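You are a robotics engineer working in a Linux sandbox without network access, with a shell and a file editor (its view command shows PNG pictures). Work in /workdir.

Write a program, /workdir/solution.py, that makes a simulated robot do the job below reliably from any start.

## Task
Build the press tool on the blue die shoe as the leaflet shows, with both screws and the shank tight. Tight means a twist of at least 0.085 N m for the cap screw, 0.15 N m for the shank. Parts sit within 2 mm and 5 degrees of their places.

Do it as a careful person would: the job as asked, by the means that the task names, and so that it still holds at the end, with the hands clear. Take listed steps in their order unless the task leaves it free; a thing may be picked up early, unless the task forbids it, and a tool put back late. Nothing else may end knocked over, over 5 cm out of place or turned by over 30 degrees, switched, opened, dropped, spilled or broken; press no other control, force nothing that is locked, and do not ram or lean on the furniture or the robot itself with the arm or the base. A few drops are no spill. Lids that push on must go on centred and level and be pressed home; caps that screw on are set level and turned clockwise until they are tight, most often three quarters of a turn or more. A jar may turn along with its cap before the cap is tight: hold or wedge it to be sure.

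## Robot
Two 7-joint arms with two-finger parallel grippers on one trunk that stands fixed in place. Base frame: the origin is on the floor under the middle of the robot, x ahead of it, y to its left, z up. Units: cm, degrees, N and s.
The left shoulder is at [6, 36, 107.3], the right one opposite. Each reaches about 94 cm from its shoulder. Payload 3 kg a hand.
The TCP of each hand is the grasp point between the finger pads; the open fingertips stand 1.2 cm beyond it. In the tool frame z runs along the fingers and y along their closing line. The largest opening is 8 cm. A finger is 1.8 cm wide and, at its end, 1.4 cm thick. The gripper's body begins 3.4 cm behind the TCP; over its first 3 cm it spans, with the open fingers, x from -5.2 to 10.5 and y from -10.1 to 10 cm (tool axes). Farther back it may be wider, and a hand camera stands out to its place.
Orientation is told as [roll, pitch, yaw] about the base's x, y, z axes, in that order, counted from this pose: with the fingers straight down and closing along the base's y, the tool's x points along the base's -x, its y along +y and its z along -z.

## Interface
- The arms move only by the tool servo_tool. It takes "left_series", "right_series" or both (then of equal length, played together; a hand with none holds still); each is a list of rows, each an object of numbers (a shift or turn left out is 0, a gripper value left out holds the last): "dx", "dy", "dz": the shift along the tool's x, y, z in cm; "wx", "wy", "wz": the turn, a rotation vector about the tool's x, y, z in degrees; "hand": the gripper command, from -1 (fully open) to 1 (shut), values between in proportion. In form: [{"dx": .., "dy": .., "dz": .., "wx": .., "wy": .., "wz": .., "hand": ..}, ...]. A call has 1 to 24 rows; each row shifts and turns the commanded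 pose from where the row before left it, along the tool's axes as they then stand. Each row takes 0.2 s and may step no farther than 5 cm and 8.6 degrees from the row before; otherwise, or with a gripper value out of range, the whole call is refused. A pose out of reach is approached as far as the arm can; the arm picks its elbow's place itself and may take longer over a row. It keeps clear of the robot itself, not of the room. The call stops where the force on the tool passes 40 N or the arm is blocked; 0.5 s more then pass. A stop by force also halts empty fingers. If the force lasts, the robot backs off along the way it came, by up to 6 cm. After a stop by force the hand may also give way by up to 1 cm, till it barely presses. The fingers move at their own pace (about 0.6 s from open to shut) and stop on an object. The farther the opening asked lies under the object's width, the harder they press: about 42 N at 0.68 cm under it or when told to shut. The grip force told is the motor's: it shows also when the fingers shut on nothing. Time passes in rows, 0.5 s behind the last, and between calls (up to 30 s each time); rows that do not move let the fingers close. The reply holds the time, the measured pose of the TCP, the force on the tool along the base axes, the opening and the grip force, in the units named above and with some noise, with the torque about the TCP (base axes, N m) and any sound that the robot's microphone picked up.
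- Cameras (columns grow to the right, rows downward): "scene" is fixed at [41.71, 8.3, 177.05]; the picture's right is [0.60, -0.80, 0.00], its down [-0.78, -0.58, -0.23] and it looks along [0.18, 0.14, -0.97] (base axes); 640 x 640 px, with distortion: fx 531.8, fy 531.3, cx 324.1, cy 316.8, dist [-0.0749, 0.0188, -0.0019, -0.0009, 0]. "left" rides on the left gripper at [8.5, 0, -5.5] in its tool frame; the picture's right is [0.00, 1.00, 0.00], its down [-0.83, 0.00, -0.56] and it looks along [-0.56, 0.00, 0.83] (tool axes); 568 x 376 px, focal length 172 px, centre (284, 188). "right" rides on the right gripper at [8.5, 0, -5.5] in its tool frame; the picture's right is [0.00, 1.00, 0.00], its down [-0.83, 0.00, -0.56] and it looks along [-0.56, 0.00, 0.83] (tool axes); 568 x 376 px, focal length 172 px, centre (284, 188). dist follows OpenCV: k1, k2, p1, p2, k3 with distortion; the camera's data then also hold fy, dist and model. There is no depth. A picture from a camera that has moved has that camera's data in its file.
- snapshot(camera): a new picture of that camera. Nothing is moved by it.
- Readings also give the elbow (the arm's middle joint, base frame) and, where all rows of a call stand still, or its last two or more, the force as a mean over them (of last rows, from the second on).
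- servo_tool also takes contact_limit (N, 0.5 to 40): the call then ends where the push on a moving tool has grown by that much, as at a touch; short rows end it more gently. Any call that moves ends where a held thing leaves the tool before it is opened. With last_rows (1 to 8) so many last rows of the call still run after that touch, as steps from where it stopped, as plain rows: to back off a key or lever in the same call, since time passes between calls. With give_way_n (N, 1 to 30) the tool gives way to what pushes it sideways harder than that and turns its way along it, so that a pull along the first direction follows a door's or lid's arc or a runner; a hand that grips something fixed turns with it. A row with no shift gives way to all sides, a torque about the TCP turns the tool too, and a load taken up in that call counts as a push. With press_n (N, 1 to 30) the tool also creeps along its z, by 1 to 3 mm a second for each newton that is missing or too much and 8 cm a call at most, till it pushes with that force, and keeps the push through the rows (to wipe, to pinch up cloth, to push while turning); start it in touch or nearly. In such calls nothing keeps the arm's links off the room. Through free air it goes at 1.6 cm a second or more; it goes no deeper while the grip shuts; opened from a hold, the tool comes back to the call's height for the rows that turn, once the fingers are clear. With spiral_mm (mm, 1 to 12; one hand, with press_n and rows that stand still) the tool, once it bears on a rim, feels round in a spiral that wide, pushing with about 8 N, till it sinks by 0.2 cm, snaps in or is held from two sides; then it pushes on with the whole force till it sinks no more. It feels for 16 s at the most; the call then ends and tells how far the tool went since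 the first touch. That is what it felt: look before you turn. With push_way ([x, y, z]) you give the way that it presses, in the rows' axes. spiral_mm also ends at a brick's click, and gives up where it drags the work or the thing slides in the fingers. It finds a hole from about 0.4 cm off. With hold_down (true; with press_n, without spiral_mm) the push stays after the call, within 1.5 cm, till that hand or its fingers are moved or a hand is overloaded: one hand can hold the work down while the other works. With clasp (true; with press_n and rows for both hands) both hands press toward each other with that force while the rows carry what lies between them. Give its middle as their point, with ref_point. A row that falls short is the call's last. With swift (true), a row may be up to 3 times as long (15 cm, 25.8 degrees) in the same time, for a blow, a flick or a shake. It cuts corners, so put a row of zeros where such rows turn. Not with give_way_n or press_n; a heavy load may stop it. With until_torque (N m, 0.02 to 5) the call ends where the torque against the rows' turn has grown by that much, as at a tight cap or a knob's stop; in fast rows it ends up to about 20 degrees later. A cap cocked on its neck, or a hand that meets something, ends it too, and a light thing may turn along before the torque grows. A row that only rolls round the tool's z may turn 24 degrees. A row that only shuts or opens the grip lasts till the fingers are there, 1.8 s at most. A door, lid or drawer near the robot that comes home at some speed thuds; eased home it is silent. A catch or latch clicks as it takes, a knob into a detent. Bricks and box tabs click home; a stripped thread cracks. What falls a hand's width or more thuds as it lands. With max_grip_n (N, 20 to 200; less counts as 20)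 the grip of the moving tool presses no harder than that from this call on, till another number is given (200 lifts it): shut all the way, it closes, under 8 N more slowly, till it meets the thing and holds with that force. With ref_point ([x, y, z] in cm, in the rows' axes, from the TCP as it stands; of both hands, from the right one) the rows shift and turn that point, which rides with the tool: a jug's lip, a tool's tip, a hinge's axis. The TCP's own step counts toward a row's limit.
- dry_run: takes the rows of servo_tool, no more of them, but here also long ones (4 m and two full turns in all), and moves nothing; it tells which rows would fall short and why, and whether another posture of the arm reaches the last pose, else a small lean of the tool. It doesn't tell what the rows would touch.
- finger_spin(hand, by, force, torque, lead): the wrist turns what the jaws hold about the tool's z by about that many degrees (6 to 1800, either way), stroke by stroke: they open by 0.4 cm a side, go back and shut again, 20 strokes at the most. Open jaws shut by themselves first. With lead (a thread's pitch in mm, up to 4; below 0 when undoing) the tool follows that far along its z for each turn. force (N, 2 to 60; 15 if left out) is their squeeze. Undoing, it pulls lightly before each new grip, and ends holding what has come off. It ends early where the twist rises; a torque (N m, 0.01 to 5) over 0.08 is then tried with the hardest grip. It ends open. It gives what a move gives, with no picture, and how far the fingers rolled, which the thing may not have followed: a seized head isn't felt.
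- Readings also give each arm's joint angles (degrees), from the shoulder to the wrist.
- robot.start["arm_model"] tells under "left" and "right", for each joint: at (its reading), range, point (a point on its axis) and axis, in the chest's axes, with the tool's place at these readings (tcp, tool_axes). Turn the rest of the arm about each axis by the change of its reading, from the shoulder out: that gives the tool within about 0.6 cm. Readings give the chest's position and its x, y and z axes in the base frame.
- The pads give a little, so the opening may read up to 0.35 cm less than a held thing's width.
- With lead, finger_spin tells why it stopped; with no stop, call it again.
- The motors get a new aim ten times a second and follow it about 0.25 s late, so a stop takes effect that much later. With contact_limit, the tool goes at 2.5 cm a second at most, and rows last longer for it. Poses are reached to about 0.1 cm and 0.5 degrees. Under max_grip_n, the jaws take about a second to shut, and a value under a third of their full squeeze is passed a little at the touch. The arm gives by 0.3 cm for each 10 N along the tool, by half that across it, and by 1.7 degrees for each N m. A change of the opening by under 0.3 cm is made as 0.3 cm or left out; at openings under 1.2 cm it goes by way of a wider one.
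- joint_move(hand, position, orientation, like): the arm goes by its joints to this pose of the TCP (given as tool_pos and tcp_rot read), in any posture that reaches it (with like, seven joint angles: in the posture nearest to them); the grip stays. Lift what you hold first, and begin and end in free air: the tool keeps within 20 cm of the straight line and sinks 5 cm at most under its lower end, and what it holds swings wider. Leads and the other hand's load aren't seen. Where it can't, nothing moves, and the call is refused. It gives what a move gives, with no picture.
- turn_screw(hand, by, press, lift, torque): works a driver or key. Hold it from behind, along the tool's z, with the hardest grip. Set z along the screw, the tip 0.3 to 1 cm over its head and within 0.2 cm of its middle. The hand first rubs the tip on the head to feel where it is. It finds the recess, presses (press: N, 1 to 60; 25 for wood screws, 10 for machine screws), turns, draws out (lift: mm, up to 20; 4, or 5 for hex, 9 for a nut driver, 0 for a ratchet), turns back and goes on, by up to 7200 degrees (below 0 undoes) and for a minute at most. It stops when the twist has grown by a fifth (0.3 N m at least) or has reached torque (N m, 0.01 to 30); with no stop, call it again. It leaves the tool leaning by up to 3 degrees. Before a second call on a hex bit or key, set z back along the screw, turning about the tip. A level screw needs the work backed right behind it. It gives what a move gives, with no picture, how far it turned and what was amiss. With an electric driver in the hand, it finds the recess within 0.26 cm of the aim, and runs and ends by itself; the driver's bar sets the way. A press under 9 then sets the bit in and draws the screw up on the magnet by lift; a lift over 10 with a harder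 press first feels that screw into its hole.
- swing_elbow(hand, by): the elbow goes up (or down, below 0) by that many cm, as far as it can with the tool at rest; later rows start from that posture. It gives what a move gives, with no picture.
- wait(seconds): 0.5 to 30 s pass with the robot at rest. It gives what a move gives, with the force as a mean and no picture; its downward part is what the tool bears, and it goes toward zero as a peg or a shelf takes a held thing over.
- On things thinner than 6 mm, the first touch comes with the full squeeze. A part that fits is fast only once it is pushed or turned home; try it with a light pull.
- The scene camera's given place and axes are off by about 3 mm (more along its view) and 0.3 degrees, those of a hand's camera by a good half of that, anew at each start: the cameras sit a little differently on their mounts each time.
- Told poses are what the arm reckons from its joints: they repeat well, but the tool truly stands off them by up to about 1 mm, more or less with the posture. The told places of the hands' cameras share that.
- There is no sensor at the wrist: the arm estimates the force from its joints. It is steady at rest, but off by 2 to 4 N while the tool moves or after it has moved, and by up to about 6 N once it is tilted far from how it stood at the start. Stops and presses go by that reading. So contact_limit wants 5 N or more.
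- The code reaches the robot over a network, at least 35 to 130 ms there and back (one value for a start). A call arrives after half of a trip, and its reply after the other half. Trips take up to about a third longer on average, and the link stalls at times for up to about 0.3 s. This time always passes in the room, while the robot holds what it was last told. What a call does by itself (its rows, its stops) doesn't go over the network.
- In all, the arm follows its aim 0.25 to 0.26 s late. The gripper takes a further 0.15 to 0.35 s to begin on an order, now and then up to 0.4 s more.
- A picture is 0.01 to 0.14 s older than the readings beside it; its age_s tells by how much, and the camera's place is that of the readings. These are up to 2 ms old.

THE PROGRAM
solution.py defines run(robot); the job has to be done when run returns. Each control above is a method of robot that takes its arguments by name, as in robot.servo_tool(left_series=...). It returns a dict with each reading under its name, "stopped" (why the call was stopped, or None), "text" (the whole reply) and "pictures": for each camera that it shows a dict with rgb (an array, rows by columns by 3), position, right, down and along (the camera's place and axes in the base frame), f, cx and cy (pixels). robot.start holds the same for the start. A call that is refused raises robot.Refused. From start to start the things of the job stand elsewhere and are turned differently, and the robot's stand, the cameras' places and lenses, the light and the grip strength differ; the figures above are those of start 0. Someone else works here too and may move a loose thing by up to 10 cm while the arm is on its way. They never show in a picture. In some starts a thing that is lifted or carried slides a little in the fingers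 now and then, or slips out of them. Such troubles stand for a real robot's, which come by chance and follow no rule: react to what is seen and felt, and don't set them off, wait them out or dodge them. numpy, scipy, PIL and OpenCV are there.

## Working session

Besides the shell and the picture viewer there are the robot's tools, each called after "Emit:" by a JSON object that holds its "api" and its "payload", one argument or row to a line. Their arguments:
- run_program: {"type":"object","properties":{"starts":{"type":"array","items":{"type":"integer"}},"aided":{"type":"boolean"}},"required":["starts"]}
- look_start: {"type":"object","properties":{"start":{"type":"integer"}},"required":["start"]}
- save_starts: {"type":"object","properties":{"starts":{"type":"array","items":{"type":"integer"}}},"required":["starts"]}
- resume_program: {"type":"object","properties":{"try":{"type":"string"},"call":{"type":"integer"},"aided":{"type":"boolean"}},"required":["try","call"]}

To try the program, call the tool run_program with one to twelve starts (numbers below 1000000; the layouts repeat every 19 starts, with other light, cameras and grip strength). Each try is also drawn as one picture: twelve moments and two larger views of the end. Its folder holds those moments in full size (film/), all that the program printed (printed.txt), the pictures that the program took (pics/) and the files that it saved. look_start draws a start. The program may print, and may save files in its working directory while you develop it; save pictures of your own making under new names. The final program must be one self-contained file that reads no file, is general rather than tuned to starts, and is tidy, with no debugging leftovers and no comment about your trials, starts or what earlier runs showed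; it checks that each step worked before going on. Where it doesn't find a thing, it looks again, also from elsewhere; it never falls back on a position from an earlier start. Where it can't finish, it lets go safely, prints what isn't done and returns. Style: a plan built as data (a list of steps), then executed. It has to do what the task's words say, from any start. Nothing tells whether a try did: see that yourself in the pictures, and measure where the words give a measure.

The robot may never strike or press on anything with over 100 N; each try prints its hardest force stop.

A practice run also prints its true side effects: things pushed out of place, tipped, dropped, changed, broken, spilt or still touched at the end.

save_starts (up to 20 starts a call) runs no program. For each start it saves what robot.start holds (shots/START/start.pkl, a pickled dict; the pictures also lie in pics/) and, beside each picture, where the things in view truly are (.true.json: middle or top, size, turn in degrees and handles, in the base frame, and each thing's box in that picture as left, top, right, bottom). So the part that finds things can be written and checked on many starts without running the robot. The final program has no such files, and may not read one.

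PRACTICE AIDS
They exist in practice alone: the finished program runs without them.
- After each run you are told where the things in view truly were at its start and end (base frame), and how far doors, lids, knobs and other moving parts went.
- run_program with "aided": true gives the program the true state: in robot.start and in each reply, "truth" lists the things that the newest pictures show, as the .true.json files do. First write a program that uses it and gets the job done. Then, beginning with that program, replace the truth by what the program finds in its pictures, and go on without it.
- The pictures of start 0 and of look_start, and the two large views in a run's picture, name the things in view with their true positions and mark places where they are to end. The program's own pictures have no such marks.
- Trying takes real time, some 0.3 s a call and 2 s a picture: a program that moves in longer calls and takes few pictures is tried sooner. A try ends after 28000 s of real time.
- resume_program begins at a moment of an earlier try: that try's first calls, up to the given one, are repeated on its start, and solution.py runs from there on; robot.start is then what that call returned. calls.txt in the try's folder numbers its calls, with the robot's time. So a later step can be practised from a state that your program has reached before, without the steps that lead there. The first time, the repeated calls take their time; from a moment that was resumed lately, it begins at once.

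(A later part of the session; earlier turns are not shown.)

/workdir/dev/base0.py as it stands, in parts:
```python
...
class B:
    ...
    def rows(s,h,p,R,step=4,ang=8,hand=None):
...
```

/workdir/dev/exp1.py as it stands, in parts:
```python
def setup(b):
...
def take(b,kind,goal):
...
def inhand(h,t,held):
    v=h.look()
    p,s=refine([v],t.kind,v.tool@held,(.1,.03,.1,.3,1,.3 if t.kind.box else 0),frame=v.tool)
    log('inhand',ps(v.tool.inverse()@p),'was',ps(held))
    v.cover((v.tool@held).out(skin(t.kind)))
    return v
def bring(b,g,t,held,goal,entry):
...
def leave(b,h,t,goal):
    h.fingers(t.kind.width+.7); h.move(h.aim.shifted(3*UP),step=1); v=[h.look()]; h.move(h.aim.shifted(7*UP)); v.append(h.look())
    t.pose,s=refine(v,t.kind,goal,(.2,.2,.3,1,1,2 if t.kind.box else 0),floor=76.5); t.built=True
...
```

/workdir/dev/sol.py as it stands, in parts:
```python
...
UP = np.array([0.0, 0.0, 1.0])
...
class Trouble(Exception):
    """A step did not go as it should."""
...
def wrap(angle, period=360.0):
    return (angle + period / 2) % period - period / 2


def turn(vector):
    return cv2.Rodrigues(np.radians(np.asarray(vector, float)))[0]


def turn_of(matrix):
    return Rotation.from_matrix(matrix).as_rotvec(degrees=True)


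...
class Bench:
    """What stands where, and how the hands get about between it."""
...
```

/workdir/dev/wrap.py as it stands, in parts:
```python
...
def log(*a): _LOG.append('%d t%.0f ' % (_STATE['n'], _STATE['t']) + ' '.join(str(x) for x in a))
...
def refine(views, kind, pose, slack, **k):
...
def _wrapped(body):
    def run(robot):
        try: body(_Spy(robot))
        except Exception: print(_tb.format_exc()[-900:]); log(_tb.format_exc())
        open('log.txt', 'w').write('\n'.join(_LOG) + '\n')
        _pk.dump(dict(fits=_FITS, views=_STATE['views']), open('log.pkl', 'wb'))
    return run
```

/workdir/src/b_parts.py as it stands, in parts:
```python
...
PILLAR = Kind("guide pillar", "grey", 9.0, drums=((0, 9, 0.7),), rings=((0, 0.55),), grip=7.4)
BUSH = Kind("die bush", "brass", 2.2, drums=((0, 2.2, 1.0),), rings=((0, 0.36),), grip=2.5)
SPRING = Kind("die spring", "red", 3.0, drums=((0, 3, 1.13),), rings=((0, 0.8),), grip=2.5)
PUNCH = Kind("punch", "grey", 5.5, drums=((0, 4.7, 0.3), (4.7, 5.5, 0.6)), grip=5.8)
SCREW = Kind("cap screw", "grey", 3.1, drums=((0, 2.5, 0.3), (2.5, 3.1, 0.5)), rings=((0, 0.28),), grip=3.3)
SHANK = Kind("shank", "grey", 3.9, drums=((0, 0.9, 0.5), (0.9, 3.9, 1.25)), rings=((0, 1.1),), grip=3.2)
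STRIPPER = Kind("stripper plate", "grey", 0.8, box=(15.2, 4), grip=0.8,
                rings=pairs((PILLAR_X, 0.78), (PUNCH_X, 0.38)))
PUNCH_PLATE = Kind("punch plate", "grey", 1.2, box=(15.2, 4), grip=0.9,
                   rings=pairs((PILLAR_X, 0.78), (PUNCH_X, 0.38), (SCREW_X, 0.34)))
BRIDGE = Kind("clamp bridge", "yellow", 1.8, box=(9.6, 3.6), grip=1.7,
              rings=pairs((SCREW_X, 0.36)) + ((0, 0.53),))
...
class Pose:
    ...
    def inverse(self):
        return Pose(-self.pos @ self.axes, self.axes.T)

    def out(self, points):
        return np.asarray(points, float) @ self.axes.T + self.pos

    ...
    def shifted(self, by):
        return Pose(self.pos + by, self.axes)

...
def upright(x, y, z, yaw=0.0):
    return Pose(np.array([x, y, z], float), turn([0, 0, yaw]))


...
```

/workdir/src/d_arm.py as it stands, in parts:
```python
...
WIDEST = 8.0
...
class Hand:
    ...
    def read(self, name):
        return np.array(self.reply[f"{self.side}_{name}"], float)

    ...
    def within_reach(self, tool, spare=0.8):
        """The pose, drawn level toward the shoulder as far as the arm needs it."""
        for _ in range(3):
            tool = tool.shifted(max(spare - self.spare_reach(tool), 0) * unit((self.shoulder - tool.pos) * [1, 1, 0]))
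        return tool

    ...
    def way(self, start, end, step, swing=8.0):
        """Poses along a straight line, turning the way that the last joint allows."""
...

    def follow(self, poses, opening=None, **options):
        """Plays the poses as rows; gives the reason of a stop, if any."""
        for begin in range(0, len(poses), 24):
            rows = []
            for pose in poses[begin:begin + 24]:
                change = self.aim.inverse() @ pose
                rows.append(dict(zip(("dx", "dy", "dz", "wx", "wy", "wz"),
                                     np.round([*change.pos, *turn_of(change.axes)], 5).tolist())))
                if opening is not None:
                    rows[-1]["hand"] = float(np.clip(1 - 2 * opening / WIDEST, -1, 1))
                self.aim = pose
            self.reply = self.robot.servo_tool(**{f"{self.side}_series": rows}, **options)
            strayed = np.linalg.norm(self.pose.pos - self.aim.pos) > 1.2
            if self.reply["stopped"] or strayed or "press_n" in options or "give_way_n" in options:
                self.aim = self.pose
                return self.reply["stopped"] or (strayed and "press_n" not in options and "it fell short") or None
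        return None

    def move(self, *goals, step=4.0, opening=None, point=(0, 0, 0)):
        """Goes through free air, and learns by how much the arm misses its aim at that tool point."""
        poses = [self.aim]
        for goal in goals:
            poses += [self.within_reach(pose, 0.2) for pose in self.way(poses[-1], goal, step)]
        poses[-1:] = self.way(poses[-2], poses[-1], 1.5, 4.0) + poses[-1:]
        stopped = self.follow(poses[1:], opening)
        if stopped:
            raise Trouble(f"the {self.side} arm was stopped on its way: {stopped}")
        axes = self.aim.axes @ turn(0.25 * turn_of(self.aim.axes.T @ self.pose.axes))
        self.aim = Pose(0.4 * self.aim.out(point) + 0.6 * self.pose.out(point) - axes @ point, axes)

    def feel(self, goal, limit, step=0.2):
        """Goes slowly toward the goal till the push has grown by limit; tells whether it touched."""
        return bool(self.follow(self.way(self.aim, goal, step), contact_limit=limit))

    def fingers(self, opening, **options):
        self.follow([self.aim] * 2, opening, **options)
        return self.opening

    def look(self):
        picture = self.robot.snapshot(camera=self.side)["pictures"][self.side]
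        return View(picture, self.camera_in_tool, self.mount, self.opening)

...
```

```bash
cd /workdir && cat dev/wrap.py dev/exp1.py dev/build.sh; cat runs/006_start0/log.txt | tail -50
```

```text
# ===== development wrapper =====
import pickle as _pk, traceback as _tb, sys as _sys
np.set_printoptions(precision=2, suppress=True, linewidth=200)
_LOG = []; _FITS = []; _STATE = {'n': 0, 't': 0, 'truth': [], 'views': {}}
def log(*a): _LOG.append('%d t%.0f ' % (_STATE['n'], _STATE['t']) + ' '.join(str(x) for x in a))
def ps(p): return '%s yaw %.1f tilt %s' % (p.pos, p.yaw, np.round(np.degrees(p.axes[:2, 2]), 1))
class _Spy:
    def __init__(s, r): s._r = r; s.start = r.start; s.Refused = r.Refused
    def __getattr__(s, name):
        def f(**k):
            _STATE['n'] += 1
            o = getattr(s._r, name)(**k)
            _STATE['t'] = o.get('time_s', _STATE['t'])
            if name == 'snapshot':
                _STATE['truth'] = o.get('truth', [])
                for p in o['pictures'].values(): p['n'] = _STATE['n']
            elif 'time_s' in o:
                h = k.get('hand') or ('left' if 'left_series' in k else 'right')
                extra = [l for l in o['text'].split('\n') if l.split(':')[0] not in s.start and 'joints allow' not in l and 'stops so far' not in l]
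                who = '<'.join(fr.name for fr in _tb.extract_stack()[-5:-1][::-1] if fr.name not in ('follow', 'f'))
                log('   ', who, h[0], {a: b for a, b in k.items() if 'series' not in a and a != 'hand'} or '', o[h + '_tool_pos'], o[h + '_tcp_rot'], 'F', o[h + '_contact_force'], 'Tz', o[h + '_ft_torque'][2], 'w', o[h + '_grip_width'], o[h + '_finger_force'], 'ey %.0f' % o[h + '_elbow'][1], '!!' if extra else '', *extra)
            return o
        return f
_vi = View.__init__
def _vinit(s, picture, *a, **k):
    _vi(s, picture, *a, **k); s.n = picture.get('n', 0); s.truth = _STATE['truth']
View.__init__ = _vinit
def _keep(v):
    _STATE['views'][v.n] = dict(png=cv2.imencode('.png', v.rgb.astype(np.uint8))[1], free=cv2.imencode('.png', v.free)[1], cam=(v.camera.pos, v.camera.axes), told=(v.told.pos, v.told.axes),
        tool=v.tool and (v.tool.pos, v.tool.axes), focal=v.focal, centre=v.centre, dist=v.dist, opening=v.opening, truth=v.truth)
_look = Hand.look
def _look2(s):
    v = _look(s); _keep(v); return v
Hand.look = _look2
_refine = refine
def refine(views, kind, pose, slack, **k):
    p, s = _refine(views, kind, pose, slack, **k)
    who = _sys._getframe(1).f_code.co_name
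    if who != 'find_boxes':
        for v in views: _keep(v)
        _FITS.append(dict(n=[v.n for v in views], kind=kind.name, who=who, prior=(pose.pos, pose.axes), pose=(p.pos, p.axes), s=s, floor=k.get('floor', 0)))
        mid = p.out([0, 0, kind.height / 2])
        t = [t for t in views[-1].truth if t['name'].endswith(kind.name)]
        t = min(t, key=lambda t: np.linalg.norm(mid - t['centre'])) if t else None
        log('fit', who, kind.name, [v.n for v in views], ps(p), 'moved', p.pos - pose.pos, 'sup %.2f' % s, 'TRUE err %s tilt %s' % (mid - t['centre'], t['tilt']) if t else '')
    return p, s
def _wrapped(body):
    def run(robot):
        try: body(_Spy(robot))
        except Exception: print(_tb.format_exc()[-900:]); log(_tb.format_exc())
        open('log.txt', 'w').write('\n'.join(_LOG) + '\n')
        _pk.dump(dict(fits=_FITS, views=_STATE['views']), open('log.pkl', 'wb'))
    return run
def setup(b):
    b.survey()
    for t in b.things: log(t.kind.name, ps(t.pose))
    b.seen={}
    for hand in b.hands[::-1]:
        b.make_room(hand); views=[]
        for yaw,z,op in ((0,12,8),(-100*hand.sign,9,4.5),(0,6.5,1.5)):
            b.travel(hand,hand.within_reach(Pose(b.shoe.pose.out([0,0,2.4+z]),tool_axes(yaw)),2),opening=op); views.append(hand.look())
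        b.seen[hand]=b.shoe.pose=hand.calibrate(views,b.shoe.pose); log('cal',hand.mount,ps(b.seen[hand]))
def take(b,kind,goal):
    opts=[(b.plan_grasp(t,goal),t) for t in b.loose(kind)]
    g,t=min([o for o in opts if o[0]],key=lambda o:o[0].cost); h=g.hand
    log('PLAN',kind.name,h.side,g.cost,ps(g.pick),ps(g.place))
    b.make_room(h); views=[]
    floor=76.65 if kind in(PILLAR,PUNCH,SCREW,SHANK) else 0
    clear=kind.height-kind.grip+1.2
    for up in (clear+7,clear+.7):
        b.travel(h,g.pick.shifted(up*UP),opening=g.opening) if not views else h.move(g.pick.shifted(up*UP))
        views.append(h.look())
        st=search(views[-1],kind,t.pose,.8 if len(views)==1 else .3,np.arange(-3,3.1,1) if kind.box else (0,),floor)
        p,s=refine(views,kind,t.pose,(1,1,.04,0,0,5 if kind.box else 0),start=st,floor=floor)
        g.pick=p@t.pose.inverse()@g.pick; t.pose=p
    h.feel(g.pick,8,.5); h.fingers(0)
    held=h.pose.inverse()@t.pose; log('held',ps(held))
    # centred
    held=centred(held,kind)
    h.feel(h.aim.shifted(2.5*UP),15,.5)
    inhand(h,t,held)
    return g,t,held
def centred(held,kind):
    if kind.box:
        y=held.axes[:,1]*np.sign(held.axes[1,1]); ax=turn(np.degrees(np.cross(y,[0,1,0])))
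    else:
        z=held.axes[:,2]; ax=turn(np.degrees(np.cross(z,unit(z*[1,0,1]))))
    return Pose(held.pos*[1,0,1],ax@held.axes)
def inhand(h,t,held):
    v=h.look()
    p,s=refine([v],t.kind,v.tool@held,(.1,.03,.1,.3,1,.3 if t.kind.box else 0),frame=v.tool)
    log('inhand',ps(v.tool.inverse()@p),'was',ps(held))
    v.cover((v.tool@held).out(skin(t.kind)))
    return v
def bring(b,g,t,held,goal,entry):
    h=g.hand
    now=g.place@held
    fix=turn(np.degrees(np.cross(now.axes[:,2],goal.axes[:,2])))
    if t.kind.box: fix=turn([0,0,wrap(goal.yaw-now.yaw,180)])@fix
    axes=fix@g.place.axes; tool=Pose(goal.pos-axes@held.pos,axes)
    b.travel(h,tool.shifted((entry+2)*UP),hang=max(t.kind.grip,1.2),load=t,point=held.pos); inhand(h,t,held)
    h.move(tool.shifted((entry+.35)*UP),step=.6,point=held.pos); inhand(h,t,held)
    log('tip err',(h.pose@held).pos-goal.pos)
    return tool
def leave(b,h,t,goal):
    h.fingers(t.kind.width+.7); h.move(h.aim.shifted(3*UP),step=1); v=[h.look()]; h.move(h.aim.shifted(7*UP)); v.append(h.look())
    t.pose,s=refine(v,t.kind,goal,(.2,.2,.3,1,1,2 if t.kind.box else 0),floor=76.5); t.built=True
def body(robot):
    b=Bench(robot); setup(b)
    for kind,x,z in ((PILLAR,-6.2,.4),(PILLAR,6.2,.4),(BUSH,-1.5,1.2),(BUSH,1.5,1.2)):
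        g,t,held=take(b,kind,b.shoe.pose@upright(x,0,z)); h=g.hand
        goal=b.seen[h]@upright(x,0,z)
        tool=bring(b,g,t,held,goal,2.4-z)
        h.feel(tool.shifted(-.5*UP),7); log('tip',(h.pose@held).pos-goal.pos)
        for n in (10,20,28):
            h.follow([h.aim]*6,press_n=n); log('tip',(h.pose@held).pos-goal.pos)
        inhand(h,t,held)
        goal=goal.shifted(((h.pose@held).pos-goal.pos)*UP)
        leave(b,h,t,goal)
run=_wrapped(body)
#!/bin/bash
# build.sh [extra dev files...]
cd /workdir; cat src/[a-z]_*.py > dev/sol.py; cat dev/sol.py "$@" > solution.py; python3 -m py_compile solution.py
16 t28 cal [-0.17 -0.   -0.01 -0.29  0.6  -0.1 ] [66.05  7.14 74.08] yaw -89.7 tilt [0. 0.]
17 t33     move<travel<make_room r  [57.92, -32.87, 104.99] [0.1, 0.1, 0.1] F [-2.0, 1.5, -1.0] Tz 0.02 w 1.5 0.0 ey -36 !! left_mean force: [0.24, -0.11, -0.79] right_mean force: [-1.54, 0.77, -0.67]
18 t38     move<travel<setup l  [66.05, 7.14, 88.52] [0.0, 0.0, 0.0] F [-0.6, 0.4, 1.0] Tz 0.18 w 8.01 0.1 ey 29 
20 t42     move<travel<setup l  [66.04, 7.13, 85.48] [0.0, 0.1, -100.0] F [-0.1, 1.1, 0.1] Tz 0.17 w 4.51 0.1 ey 33 
22 t47     move<travel<setup l  [66.04, 7.17, 83.0] [-0.1, -0.2, 0.0] F [-0.2, -0.3, -0.7] Tz 0.12 w 1.5 0.1 ey 28 
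23 t47 cal [-0.05  0.04  0.1   0.17 -0.28  0.02] [66.03  6.96 74.02] yaw -90.0 tilt [0. 0.]
23 t47 PLAN guide pillar left 0.003995670801216593 [57.48 44.01 82.32] yaw 130.0 tilt [0. 0.] [66.03 13.16 81.82] yaw 100.0 tilt [0. 0.]
24 t51     move<travel<take l  [57.51, 43.95, 92.12] [0.0, 0.1, -49.9] F [0.4, -0.4, -1.2] Tz 0.05 w 2.9 0.0 ey 39 !! left_mean force: [0.19, -0.17, -1.31] right_mean force: [-2.56, 0.62, -0.93]
25 t51 fit take guide pillar [25] [57.43 43.91 74.92] yaw -85.4 tilt [0. 0.] moved [-0.05 -0.11 -0.  ] sup 0.92 TRUE err [-0.07  0.01  0.12] tilt 0
26 t52     move<take<body l  [57.41, 43.84, 85.83] [0.0, 0.1, -49.9] F [-1.2, 0.9, 0.2] Tz 0.16 w 2.9 0.1 ey 41 
27 t52 fit take guide pillar [25, 27] [57.44 43.91 74.91] yaw -85.4 tilt [0. 0.] moved [ 0.01 -0.   -0.01] sup 0.86 TRUE err [-0.06  0.01  0.11] tilt 0
28 t55     feel<take<body l {'contact_limit': 8} [57.47, 43.89, 82.26] [0.0, 0.1, -49.9] F [0.0, -1.2, 0.2] Tz 0.11 w 2.9 0.1 ey 42 
29 t56     fingers<take<body l  [57.45, 43.91, 82.28] [-0.1, 0.1, -49.9] F [-0.5, -1.5, 0.2] Tz 0.11 w 1.33 42.4 ey 42 !! left_mean force: [-0.32, -1.25, 0.23] right_mean force: [-2.21, 2.2, -1.08]
29 t56 held [-0.01  0.    7.37] yaw -144.5 tilt [ 0.1 -0.1]
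30 t58     feel<take<body l {'contact_limit': 15} [57.45, 43.95, 84.74] [-0.1, 0.1, -49.9] F [-0.5, -0.9, -2.7] Tz 0.06 w 1.33 42.0 ey 41 
31 t58 fit inhand guide pillar [31] [57.56 43.84 77.39] yaw -85.3 tilt [-0.3  0.6] moved [ 0.06 -0.11 -0.02] sup 0.86 TRUE err [ 0.04 -0.02  0.09] tilt 0
31 t58 inhand [-0.13 -0.02  7.39] yaw -144.5 tilt [0.8 0.1] was [-0.01  0.    7.37] yaw -144.5 tilt [ 0.1 -0. ]
32 t62     move<travel<bring l  [66.06, 13.17, 85.8] [-0.2, 0.1, -80.1] F [-0.8, -0.3, -2.4] Tz 0.11 w 1.33 42.5 ey 33 
33 t62 fit inhand guide pillar [33] [66.09 13.09 78.39] yaw -115.6 tilt [0.3 0.2] moved [-0.02 -0.05 -0.01] sup 0.80 TRUE err [0.01 0.01 0.09] tilt 0
33 t62 inhand [-0.05 -0.03  7.38] yaw -144.5 tilt [0.4 0.2] was [-0.01  0.    7.37] yaw -144.5 tilt [ 0.1 -0. ]
34 t63     move<bring<body l  [66.1, 13.2, 84.15] [-0.2, 0.2, -80.2] F [-1.1, 1.1, -0.8] Tz 0.06 w 1.33 42.5 ey 33 
35 t63 fit inhand guide pillar [35] [66.14 13.09 76.73] yaw -115.6 tilt [0.2 0.5] moved [ 0.   -0.11 -0.01] sup 0.71 TRUE err [ 0.05 -0.08  0.03] tilt 0
35 t63 inhand [-0.12 -0.02  7.38] yaw -144.5 tilt [0.7 0.1] was [-0.01  0.    7.37] yaw -144.5 tilt [ 0.1 -0. ]
35 t63 tip err [0.04 0.05 2.35]
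36 t67     feel<body<run l {'contact_limit': 7} [66.04, 13.19, 81.99] [-0.2, 0.2, -80.1] F [-0.2, 0.7, 0.1] Tz 0.09 w 1.33 42.4 ey 33 !! stopped in row 15 (left hand): the force on the tool changed by as much as was asked; the commanded pose now lies on the row's line, as far along as the tool got
36 t67 tip [-0.02  0.04  0.19]
37 t69     body<run<<module> l {'press_n': 10} [66.05, 13.19, 81.99] [-0.3, 0.2, -80.2] F [-3.3, 1.9, 8.6] Tz 0.1 w 1.33 41.7 ey 33 !! left_mean force: [-2.91, 1.93, 7.85] right_mean force: [-1.5, 1.52, -1.21]
37 t69 tip [-0.02  0.04  0.19]
38 t70     body<run<<module> l {'press_n': 20} [66.09, 13.16, 81.96] [-0.3, 0.3, -80.2] F [-6.6, 3.5, 18.6] Tz 0.09 w 1.33 42.1 ey 33 !! left_mean force: [-6.49, 3.42, 17.91] right_mean force: [-1.51, 1.52, -1.22]
38 t70 tip [0.02 0.02 0.16]
39 t72     body<run<<module> l {'press_n': 28} [66.13, 13.11, 81.96] [-0.3, 0.1, -80.2] F [-7.8, 3.4, 26.2] Tz 0.09 w 1.36 41.9 ey 33 !! left_mean force: [-8.03, 3.53, 25.72] right_mean force: [-1.51, 1.52, -1.22]
39 t72 tip [ 0.06 -0.06  0.16]
40 t72 fit inhand guide pillar [40] [66.14 13.09 74.56] yaw -115.7 tilt [ 0.5 -0.2] moved [-0.02  0.01  0.01] sup 0.61 TRUE err [ 0.08 -0.03  0.06] tilt 2
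40 t72 inhand [ 0.   -0.02  7.36] yaw -144.5 tilt [-0.1  0.1] was [-0.01  0.    7.37] yaw -144.5 tilt [ 0.1 -0. ]
41 t75     fingers<leave<body l  [66.08, 13.1, 81.97] [-0.2, 0.1, -80.1] F [0.0, 0.6, -0.1] Tz -0.02 w 2.13 0.1 ey 33 !! left_mean force: [-0.28, 0.55, -0.03] right_mean force: [-0.45, 0.88, -1.18]
42 t76     move<leave<body l  [65.98, 13.17, 83.57] [-0.2, 0.1, -80.2] F [0.0, 0.8, -0.7] Tz -0.02 w 2.13 0.1 ey 33 
42 t76 Traceback (most recent call last):
  File "solution.py", line 856, in run
    try: body(_Spy(robot))
         ~~~~^^^^^^^^^^^^^
  File "solution.py", line 926, in body
    leave(b,h,t,goal)
    ~~~~~^^^^^^^^^^^^
  File "solution.py", line 913, in leave
    h.fingers(t.kind.width+.7); h.move(h.aim.shifted(3*UP),step=1); v=[h.look()]; h.move(h.aim.shifted(7*UP)); v.append(h.look())
                                ~~~~~~^^^^^^^^^^^^^^^^^^^^^^^^^^^^
  File "solution.py", line 596, in move
    raise Trouble(f"the {self.side} arm was stopped on its way: {stopped}")
<run_path>.Trouble: the left arm was stopped on its way: it fell short
```

```bash
cd /workdir && tail -8 runs/006_start0/calls.txt | cut -c1-600; ls runs/006_start0; cat > solution.py <<'E'
def run(robot):
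    def go(rows,**k):
        o=robot.servo_tool(left_series=rows,**k)
        extra=[l for l in o['text'].split('\n') if l.split(':')[0] not in o and 'mean' not in l]
        print(len(rows),rows[0],k,o['time_s'],o['left_tool_pos'],o['left_contact_force'],o['left_grip_width'],o['stopped'],extra)
    print(robot.start.keys())
    go([{}]*2)
    go([{'hand':.475}]*2)
    go([{'dz':-1}]*3+[{}])
    go([{}]*2)
    go([{}]*2)
    go([{'dz':-1}]*3+[{}])
    go([{}]*2)
E
```

```text
35 63.3 s snapshot
36 66.9 s servo_tool
37 68.7 s servo_tool
38 70.5 s servo_tool
39 72.2 s servo_tool
40 72.3 s snapshot
41 74.7 s servo_tool
42 76.0 s servo_tool
calls.txt
film
film.png
log.pkl
log.txt
pics
printed.txt
solution.py
```

Emit:
{"api": "resume_program", "payload": {
  "try": "006_start0",
  "call": 39
}}

```text
start 0: the program ran to its end; ended at 81 s after 7 calls; force stops 0; side effects: none; picture: runs/007_start0/film.png
truly, at the start (base frame, cm): guide pillar middle [57.5, 43.9, 79.3], turned -85.0 degrees; die bush middle [51.7, 11.9, 75.1], turned 88.0 degrees; die spring middle [82.4, 13.4, 75.5], turned 114.0 degrees; punch middle [57.8, 39.4, 77.3], turned -85.0 degrees; guide pillar middle [52.7, 43.5, 79.3], turned -85.0 degrees; die bush middle [60.2, 19.7, 75.1], turned 7.0 degrees; die spring middle [74.3, 20.2, 75.5], turned 88.0 degrees; punch middle [53.0, 39.0, 77.3], turned -85.0 degrees; stripper plate middle [53.4, -15.1, 75.8], turned -91.0 degrees; punch plate middle [60.6, -15.2, 76.0], turned -91.0 degrees; clamp bridge middle [67.8, -15.3, 76.3], turned -91.0 degrees; cap screw middle [58.1, 35.4, 76.7], turned -85.0 degrees; cap screw middle [53.3, 35.0, 76.7], turned -85.0 degrees; shank middle [56.1, 30.2, 77.6], turned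 -85.0 degrees; white tool block middle [55.7, 36.2, 75.3], turned -85.0 degrees; new wheel middle [65.0, 72.0, 75.6], turned -90.0 degrees
truly, at the end (base frame, cm): guide pillar middle [66.0, 13.2, 79.0], turned -115.0 degrees; die bush middle [51.7, 11.9, 75.1], turned 88.0 degrees; die spring middle [82.4, 13.4, 75.5], turned 114.0 degrees; punch middle [57.8, 39.4, 77.3], turned -85.0 degrees; guide pillar middle [52.7, 43.5, 79.3], turned -85.0 degrees; die bush middle [60.2, 19.7, 75.1], turned 7.0 degrees; die spring middle [74.3, 20.2, 75.5], turned 88.0 degrees; punch middle [53.0, 39.0, 77.3], turned -85.0 degrees; stripper plate middle [53.4, -15.1, 75.8], turned -91.0 degrees; punch plate middle [60.6, -15.2, 76.0], turned -91.0 degrees; clamp bridge middle [67.8, -15.3, 76.3], turned -91.0 degrees; cap screw middle [58.1, 35.4, 76.7], turned -85.0 degrees; cap screw middle [53.3, 35.0, 76.7], turned -85.0 degrees; shank middle [56.1, 30.2, 77.6], turned -85.0 degrees; white tool block middle [55.7, 36.2, 75.3], turned -85.0 degrees; leaflet middle [97.4, 10.7, 87.3], turned -88.0 degrees
dict_keys(['stopped', 'text', 'time_s', 'left_tool_pos', 'left_tcp_rot', 'left_contact_force', 'left_mean force', 'left_ft_torque', 'left_grip_width', 'left_finger_force', 'left_joint angles', 'left_elbow', 'right_tool_pos', 'right_tcp_rot', 'right_contact_force', 'right_mean force', 'right_ft_torque', 'right_grip_width', 'right_finger_force', 'right_joint angles', 'right_elbow', "left joints allow a turn about the tool's z of", 'chest position', 'chest axes', 'pictures', 'arm_model'])
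2 {} {} 73.2 [66.14, 13.1, 81.93] [-7.7, 3.2, 26.0] 1.36 None []
2 {'hand': 0.475} {} 75.5 [66.09, 13.09, 81.94] [0.2, 1.1, 0.3] 2.13 None []
4 {'dz': -1} {} 76.9 [65.99, 13.18, 83.6] [-0.5, 0.2, -1.5] 2.13 None []
2 {} {} 77.9 [66.0, 13.17, 83.6] [-0.5, 0.2, -1.5] 2.13 None []
2 {} {} 78.8 [66.0, 13.17, 83.6] [-0.5, 0.3, -1.4] 2.13 None []
4 {'dz': -1} {} 80.2 [66.0, 13.19, 86.56] [-0.9, 1.5, -0.7] 2.13 None []
2 {} {} 81.2 [66.0, 13.19, 86.55] [-1.0, 1.6, -0.6] 2.13 None []
```

```bash
cd /workdir
python3 - <<'E'
import re
p='/workdir/src/d_arm.py'; s=open(p).read()
old=s[s.index("    def follow("):s.index("    def fingers(")]
new='''    def follow(self, poses, opening=None, **options):
        """Plays the poses as rows; gives the reason of a stop, if any."""
        for begin in range(0, len(poses), 24):
            rows = []
            for pose in poses[begin:begin + 24]:
                change = self.aim.inverse() @ pose
                rows.append(dict(zip(("dx", "dy", "dz", "wx", "wy", "wz"),
                                     np.round([*change.pos, *turn_of(change.axes)], 5).tolist())))
                if opening is not None:
                    rows[-1]["hand"] = float(np.clip(1 - 2 * opening / WIDEST, -1, 1))
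                self.aim = pose
            self.reply = self.robot.servo_tool(**{f"{self.side}_series": rows}, **options)
            if self.reply["stopped"]:
                self.aim = self.pose
                return self.reply["stopped"]
        return None

    def move(self, *goals, step=4.0, opening=None, point=(0, 0, 0)):
        """Goes through free air, and learns by how much the arm misses its aim at that tool point."""
        poses = [self.aim]
        for goal in goals:
            poses += [self.within_reach(pose, 0.2) for pose in self.way(poses[-1], goal, step)]
        poses[-1:] = self.way(poses[-2], poses[-1], 1.5, 4.0) + poses[-1:]
        stopped = self.follow(poses[1:], opening)
        if stopped or np.linalg.norm(self.pose.pos - self.aim.pos) > 1.2:
            self.aim = self.pose
            raise Trouble(f"the {self.side} arm did not get there: {stopped or 'it fell short'}")
        axes = self.aim.axes @ turn(0.25 * turn_of(self.aim.axes.T @ self.pose.axes))
        self.aim = Pose(0.4 * self.aim.out(point) + 0.6 * self.pose.out(point) - axes @ point, axes)

    def back_off(self, by, step=0.7):
        """Draws back from where it has pressed or turned, and takes its aim from where it comes to rest."""
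        self.follow(self.way(self.aim, self.aim.shifted(by), step))
        self.aim = self.pose

    def feel(self, goal, limit, step=0.2):
        """Goes slowly toward the goal till the push has grown by limit; tells whether it touched."""
        return bool(self.follow(self.way(self.aim, goal, step), contact_limit=limit))

'''
open(p,'w').write(s.replace(old,new))
p='/workdir/src/b_parts.py'; s=open(p).read()
s=s.replace("(4.7, 5.5, 0.6)), grip=5.8)","(4.7, 5.5, 0.6)), grip=5.95)").replace("rings=((0, 0.28),), grip=3.3)","rings=((0, 0.28),), grip=3.6)")
open(p,'w').write(s)
p='/workdir/dev/wrap.py'; s=open(p).read()
s=s.replace("and 'stops so far' not in l]","and 'stops so far' not in l and 'mean force' not in l]")
open(p,'w').write(s)
p='/workdir/dev/exp1.py'; s=open(p).read()
s=s[:s.index("def leave")]+'''def leave(b,h,t,goal,floor):
    h.fingers(t.kind.width+.7); h.back_off(3*UP); v=[h.look()]; h.move(h.aim.shifted(7*UP)); v.append(h.look())
    t.pose,s=refine(v,t.kind,goal,(.2,.2,.3,1,1,2 if t.kind.box else 0),floor=floor); t.built=True
    t.pose=goal
def body(robot):
    b=Bench(robot); setup(b); Z={}
    for kind,x,z,mouth in ((PILLAR,-6.2,.5,2.4),(PILLAR,6.2,.5,2.4),(BUSH,-1.5,1.2,2.4),(BUSH,1.5,1.2,2.4),(STRIPPER,0,lambda:Z[BUSH]+2.2,9.5),
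            (SPRING,-6.2,lambda:Z[STRIPPER]+.8,9.5),(SPRING,6.2,lambda:Z[STRIPPER]+.8,9.5),(PUNCH_PLATE,0,lambda:Z[SPRING]+3,9.5),
            (PUNCH,-1.5,lambda:Z[PUNCH_PLATE]+1.2-4.7,lambda:Z[PUNCH_PLATE]+1.2),(PUNCH,1.5,lambda:Z[PUNCH_PLATE]+1.2-4.7,lambda:Z[PUNCH_PLATE]+1.2),
            (BRIDGE,0,lambda:Z[PUNCH_PLATE]+1.2,lambda:Z[PUNCH_PLATE]+2.1),
            (SCREW,-3.7,lambda:Z[BRIDGE],lambda:Z[BRIDGE]+1.8),(SCREW,3.7,lambda:Z[BRIDGE],lambda:Z[BRIDGE]+1.8)):
        z=z() if callable(z) else z; mouth=mouth() if callable(mouth) else mouth
        g,t,held=take(b,kind,b.shoe.pose@upright(x,0,z)); h=g.hand
        goal=b.seen[h]@upright(x,0,z)
        tool=bring(b,g,t,held,goal,mouth-z)
        h.feel(tool.shifted(-.8*UP),7,.3); d=(h.pose@held).pos-goal.pos; log('tip',d)
        if d[2]>.6:
            h.follow([h.aim]*4,press_n=10,spiral_mm=3,push_way=(-UP@h.aim.axes).tolist()); h.aim=h.pose; log('tip',(h.pose@held).pos-goal.pos)
        else:
            h.feel(h.aim.shifted(-1.5*UP),15); log('tip',(h.pose@held).pos-goal.pos)
        inhand(h,t,held)
        goal=goal.shifted(((h.pose@held).pos-goal.pos)*UP); Z[kind]=goal.pos[2]-b.seen[h].pos[2]; log('Z',kind.name,Z[kind])
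        leave(b,h,t,goal,76.5)
run=_wrapped(body)
'''
open(p,'w').write(s)
E
dev/build.sh dev/wrap.py dev/exp1.py
```

```text
(no output)
```

Emit:
{"api": "run_program", "payload": {
  "starts": [0],
  "aided": true
}}

```text
start 0: the program ran to its end; ended at 402 s after 287 calls; force stops 0; side effects: none; picture: runs/008_start0/film.png
truly, at the start (base frame, cm): guide pillar middle [57.5, 43.9, 79.3], turned -85.0 degrees; die bush middle [51.7, 11.9, 75.1], turned 88.0 degrees; die spring middle [82.4, 13.4, 75.5], turned 114.0 degrees; punch middle [57.8, 39.4, 77.3], turned -85.0 degrees; guide pillar middle [52.7, 43.5, 79.3], turned -85.0 degrees; die bush middle [60.2, 19.7, 75.1], turned 7.0 degrees; die spring middle [74.3, 20.2, 75.5], turned 88.0 degrees; punch middle [53.0, 39.0, 77.3], turned -85.0 degrees; stripper plate middle [53.4, -15.1, 75.8], turned -91.0 degrees; punch plate middle [60.6, -15.2, 76.0], turned -91.0 degrees; clamp bridge middle [67.8, -15.3, 76.3], turned -91.0 degrees; cap screw middle [58.1, 35.4, 76.7], turned -85.0 degrees; cap screw middle [53.3, 35.0, 76.7], turned -85.0 degrees; shank middle [56.1, 30.2, 77.6], turned -85.0 degrees; white tool block middle [55.7, 36.2, 75.3], turned -85.0 degrees; new wheel middle [65.0, 72.0, 75.6], turned -90.0 degrees
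truly, at the end (base frame, cm): guide pillar middle [66.0, 13.2, 79.0], turned -123.0 degrees; die spring middle [66.1, 0.8, 80.0], turned 54.0 degrees; guide pillar middle [66.1, 0.8, 79.0], turned -123.0 degrees; stripper plate middle [66.1, 7.0, 78.1], turned -90.0 degrees; punch plate middle [66.1, 6.9, 82.1], turned -90.0 degrees; clamp bridge middle [66.1, 6.9, 83.6], turned -90.0 degrees; cap screw middle [66.1, 3.2, 84.2], turned -108.0 degrees; cap screw middle [66.1, 10.6, 84.2], turned -107.0 degrees; shank middle [56.1, 30.2, 77.6], turned -85.0 degrees; wooden rest middle [60.6, -15.2, 74.7], turned -91.0 degrees; hex driver middle [81.0, -21.4, 80.9], turned -95.0 degrees; leaflet middle [97.4, 10.7, 87.3], turned -88.0 degrees; driver stand middle [81.2, -21.3, 76.0], turned -95.0 degrees; white tool block middle [55.7, 36.2, 75.3], turned -85.0 degrees
```

View /workdir/runs/008_start0/film.png

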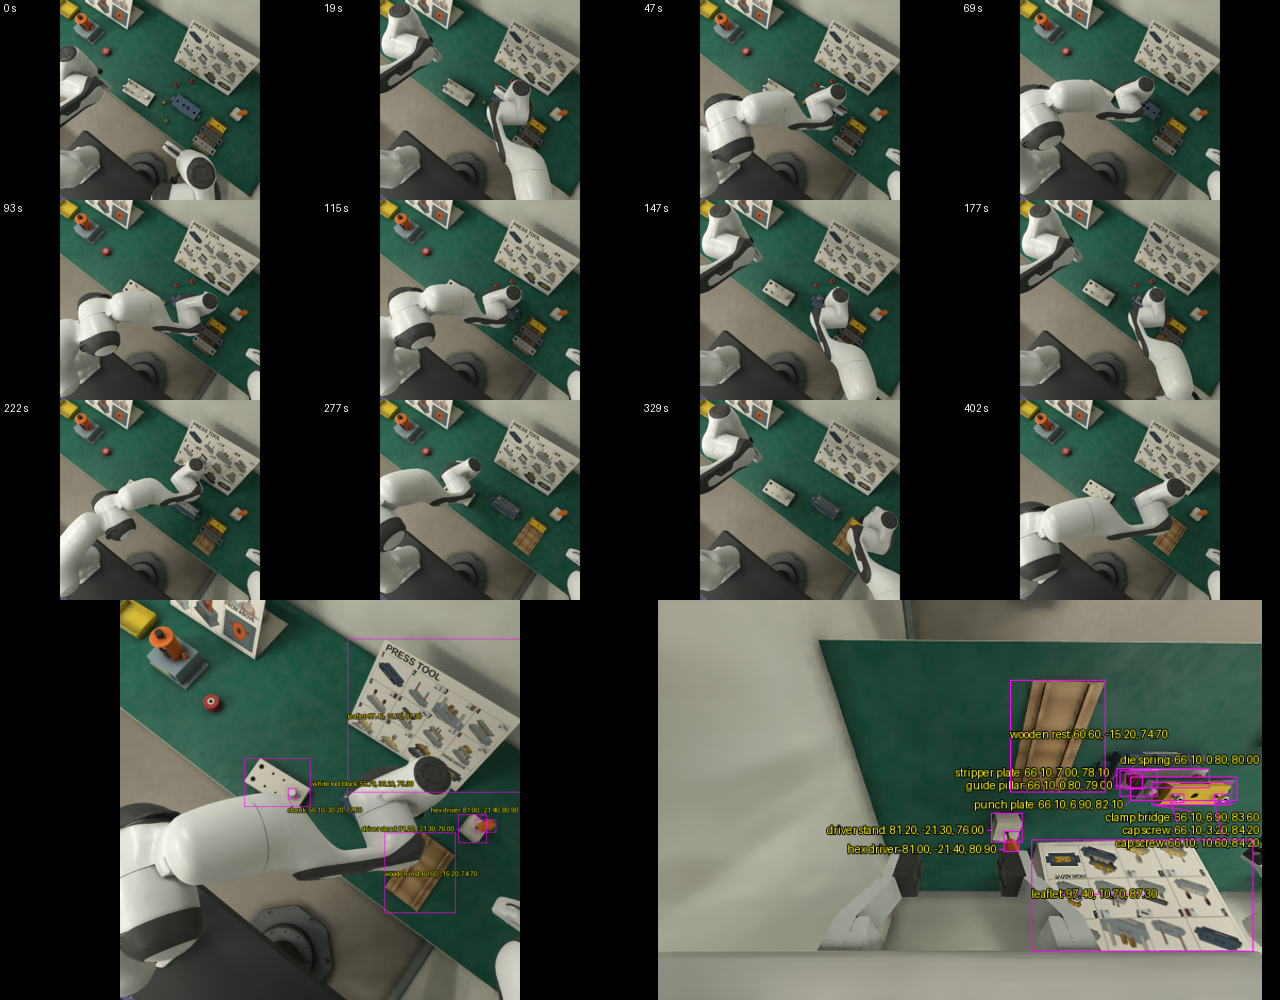

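```bash
cd /workdir && grep -E "PLAN|tip|Z |body<run.*press|fit leave|fit take.*, " runs/008_start0/log.txt | sed -e 's/stopped in row.*asked;//' -e 's/yaw [-0-9.]* tilt \[0. 0.\]//g' | cut -c1-210
```

```text
23 t47 PLAN guide pillar left 0.003992284785037007 [57.48 44.01 82.32]  [66.02 13.16 81.92] 
27 t53 fit take guide pillar [25, 27] [57.44 43.9  74.91]  moved [ 0.01  0.01 -0.01] sup 0.89 TRUE err [-0.06  0.    0.11] tilt 0
35 t63 tip err [0.04 0.02 2.27]
36 t66 tip [-0.01  0.03  0.12]
37 t68 tip [0.01 0.02 0.12]
38 t68 Z guide pillar 0.6182578159627639
43 t72 fit leave guide pillar [41, 43] [66.01 13.22 74.58] yaw -90.0 tilt [ 0.2 -0. ] moved [-0.01  0.06 -0.06] sup 0.82 TRUE err [0.02 0.02 0.08] tilt 0
43 t72 PLAN guide pillar left 0.004873684481013951 [52.69 43.63 82.32]  [66.03  0.76 81.92] 
47 t77 fit take guide pillar [45, 47] [52.66 43.53 74.91]  moved [ 0.03 -0.02 -0.01] sup 0.86 TRUE err [-0.04  0.03  0.11] tilt 0
55 t88 tip err [0.02 0.07 2.23]
56 t91 tip [-0.    0.05  0.08]
57 t93 tip [0.02 0.03 0.08]
58 t93 Z guide pillar 0.5775280570103547
63 t98 fit leave guide pillar [61, 63] [66.09  0.85 74.58] yaw -90.0 tilt [-0.2 -0.1] moved [ 0.06  0.09 -0.02] sup 0.74 TRUE err [0.07 0.04 0.07] tilt 0
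63 t98 PLAN die bush left 9.061467820676437 [51.65 12.05 76.5 ]  [66.02  8.46 77.72] 
67 t104 fit take die bush [65, 67] [51.75 11.82 74.  ]  moved [ 0.01 -0.02 -0.  ] sup 0.89 TRUE err [ 0.05 -0.08 -0.  ] tilt 0
75 t114 tip err [0.03 0.05 1.58]
76 t115 tip [ 0.01 -0.09  1.01]
77 t122     body<run<<module> l {'press_n': 10, 'spiral_mm': 3, 'push_way': [-0.0017453283658983095, -0.0034906460986589448, 0.9999923845803573]} [65.97, 8.39, 78.01] [1.0, -0.2, -89.9] F [0.1, -1.4, -0.2] Tz 0
77 t122 tip [-0.01 -0.06  0.28]
78 t122 Z die bush 1.4769302201490575
83 t127 fit leave die bush [81, 83] [66.02  8.47 75.47] yaw -90.0 tilt [-0.  0.] moved [-0.    0.01 -0.03] sup 0.66 TRUE err [ 0.02 -0.03 -0.03] tilt 0
83 t127 PLAN die bush right 9.027649723875514 [60.29 19.94 76.5 ]  [66.02  5.46 77.72] 
88 t139 fit take die bush [86, 88] [60.26 19.93 74.01]  moved [0.03 0.04 0.01] sup 0.88 TRUE err [0.06 0.23 0.01] tilt 0
96 t148 tip err [0.02 0.06 1.53]
97 t150 tip [0.   0.04 0.23]
98 t152 tip [-0.01  0.07  0.2 ]
99 t152 Z die bush 1.401855832602152
104 t157 fit leave die bush [102, 104] [66.09  5.7  75.42] yaw -89.8 tilt [-0.  0.] moved [ 0.05  0.1  -0.03] sup 0.54 TRUE err [ 0.09  0.2  -0.08] tilt 0
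104 t157 PLAN stripper plate right 7.013304018070576 [ 53.32 -15.41  76.16]  [66.02  6.61 78.42] 
108 t162 fit take stripper plate [106, 108] [ 53.53 -14.97  75.44]  moved [ 0.02 -0.02  0.04] sup 0.87 TRUE err [0.13 0.13 0.04] tilt 0
116 t171 tip err [0.06 0.03 6.32]
117 t177 tip [0.02 0.   0.11]
118 t178 tip [ 0.02 -0.01  0.11]
119 t178 Z stripper plate 3.7164247963731185
124 t183 fit leave stripper plate [122, 124] [66.17  7.14 77.78] yaw -89.5 tilt [-0.  -0.1] moved [0.13 0.03 0.  ] sup 0.86 TRUE err [0.07 0.14 0.08] tilt 0
124 t183 PLAN die spring left 3.227493942707657 [74.18 20.35 76.5 ]  [66.02 13.16 81.04] 
129 t195 fit take die spring [127, 129] [74.31 20.11 74.03]  moved [-0.06  0.04  0.02] sup 0.72 TRUE err [ 0.01 -0.09  0.03] tilt 0
137 t203 tip err [0.03 0.01 5.31]
138 t208 tip [ 0.03  0.   -0.3 ]
139 t210 tip [ 0.11  0.03 -0.44]
140 t210 Z die spring 4.0801312445562985
145 t215 fit leave die spring [143, 145] [66.07 13.02 78.06] yaw -90.0 tilt [0.2 0.2] moved [ 0.05 -0.14 -0.04] sup 0.73 TRUE err [ 0.07 -0.17 -0.44] tilt 0
145 t215 PLAN die spring left 5.529264382948069 [82.29 13.58 76.5 ] yaw 150.0 tilt [ 6.9 -4. ] [66.03  0.76 81.04] yaw 90.0 tilt [-0. -8.]
149 t221 fit take die spring [147, 149] [82.48 13.37 74.04]  moved [ 0.1  -0.06  0.03] sup 0.81 TRUE err [ 0.08 -0.03  0.04] tilt 0
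157 t230 tip err [-0.   -0.    5.34]
158 t236 tip [ 0.12 -0.08 -0.13]
159 t238 tip [ 0.11 -0.19 -0.38]
160 t238 Z die spring 4.137679292064405
165 t243 fit leave die spring [163, 165] [66.1   0.69 78.34] yaw -90.0 tilt [-0.3  0. ] moved [ 0.07 -0.08  0.18] sup 0.67 TRUE err [-0.01 -0.11 -0.16] tilt 0
165 t243 PLAN punch plate left 2.5445732587835836 [ 60.62 -14.74  76.37]  [66.02  7.31 82.06] 
169 t248 fit take punch plate [167, 169] [ 60.69 -15.23  75.45]  moved [ 0.   -0.01  0.  ] sup 0.83 TRUE err [ 0.09 -0.03  0.05] tilt 0
177 t257 tip err [ 0.03 -0.07  2.73]
178 t260 tip [-0.   -0.02  0.38]
179 t262 tip [ 0.04 -0.01  0.38]
180 t262 Z punch plate 7.517470744006403
185 t266 fit leave punch plate [183, 185] [66.13  7.07 81.59] yaw -89.9 tilt [ 0.  -0.2] moved [0.11 0.1  0.05] sup 0.79 TRUE err [0.03 0.07 0.09] tilt 0
185 t266 PLAN punch left 12.823578902540177 [57.84 39.53 80.67] yaw 130.0 tilt [-16.7  19.9] [66.02  8.46 83.99] yaw 90.0 tilt [ 0. 26.]
189 t273 fit take punch [187, 189] [57.86 39.37 74.71]  moved [-0.01  0.   -0.01] sup 0.90 TRUE err [ 0.06 -0.03  0.16] tilt 0
197 t282 tip err [-0.04  0.02  5.01]
198 t287 tip [0.03 0.06 0.25]
199 t288 tip [0.05 0.06 0.25]
200 t288 Z punch 4.271715123238394
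205 t293 fit leave punch [203, 205] [66.12  8.44 78.15] yaw -90.0 tilt [-0.1  0.1] moved [ 0.1  -0.02 -0.14] sup 0.37 TRUE err [ 0.02 -0.15  0.2 ] tilt 0
205 t293 PLAN punch left 14.148964802086866 [53.06 39.14 80.67] yaw 130.0 tilt [-20.6  24.5] [66.02  5.46 83.99] yaw 90.0 tilt [ 0. 32.]
209 t299 fit take punch [207, 209] [53.06 38.99 74.72]  moved [ 0.01  0.01 -0.01] sup 0.95 TRUE err [ 0.06 -0.01  0.17] tilt 0
217 t309 tip err [-0.02  0.04  5.1 ]
218 t313 tip [ 0.04 -0.07  0.18]
219 t315 tip [ 0.05 -0.07  0.18]
220 t315 Z punch 4.195679094099006
225 t320 fit leave punch [223, 225] [66.08  5.38 78.05] yaw -90.0 tilt [-0.   0.1] moved [ 0.06 -0.09 -0.16] sup 0.62 TRUE err [-0.02 -0.02  0.1 ] tilt 0
225 t320 PLAN clamp bridge right 0.9658790803736645 [ 67.75 -15.57  77.15]  [66.02  6.61 84.44] 
230 t331 fit take clamp bridge [228, 230] [ 67.93 -15.2   75.49]  moved [-0.   -0.01  0.02] sup 0.97 TRUE err [0.13 0.1  0.09] tilt 0
238 t340 tip err [0.04 0.   1.26]
239 t342 tip [0.1  0.02 0.03]
240 t344 tip [0.09 0.01 0.02]
241 t344 Z clamp bridge 8.734459638433748
246 t349 fit leave clamp bridge [244, 246] [66.22  7.07 82.79] yaw -89.7 tilt [ 0.2 -0.1] moved [ 0.18 -0.03 -0.  ] sup 0.96 TRUE err [0.02 0.17 0.09] tilt 0
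246 t349 PLAN cap screw left 0.4356545259296617 [53.38 35.15 78.92]  [66.02 10.66 86.35] 
251 t359 fit take cap screw [249, 251] [53.31 35.09 75.32]  moved [ 0.02  0.   -0.01] sup 0.94 TRUE err [0.01 0.09 0.17] tilt 0
259 t368 tip err [-0.02 -0.02  2.13]
260 t371 tip [0.04 0.06 0.  ]
261 t373 tip [ 0.06  0.05 -0.01]
262 t373 Z cap screw 8.72651741263617
267 t377 fit leave cap screw [265, 267] [66.06 10.71 82.72] yaw -90.0 tilt [-0.  -0.4] moved [ 0.04  0.05 -0.03] sup 0.61 TRUE err [0.06 0.1  0.07] tilt 0
267 t377 PLAN cap screw left 0.43724456337441064 [58.16 35.54 78.92]  [66.02  3.26 86.35] 
271 t383 fit take cap screw [269, 271] [58.04 35.47 75.32]  moved [-0.01  0.   -0.  ] sup 0.73 TRUE err [-0.06  0.07  0.17] tilt 0
279 t393 tip err [0.04 0.01 2.2 ]
280 t395 tip [ 0.05 -0.02 -0.  ]
281 t397 tip [ 0.09 -0.06 -0.01]
282 t397 Z cap screw 8.722147795982977
287 t402 fit leave cap screw [285, 287] [66.12  3.16 82.67] yaw -90.0 tilt [-0.1  0.1] moved [ 0.1  -0.1  -0.07] sup 0.66 TRUE err [ 0.02 -0.04  0.02] tilt 0
```

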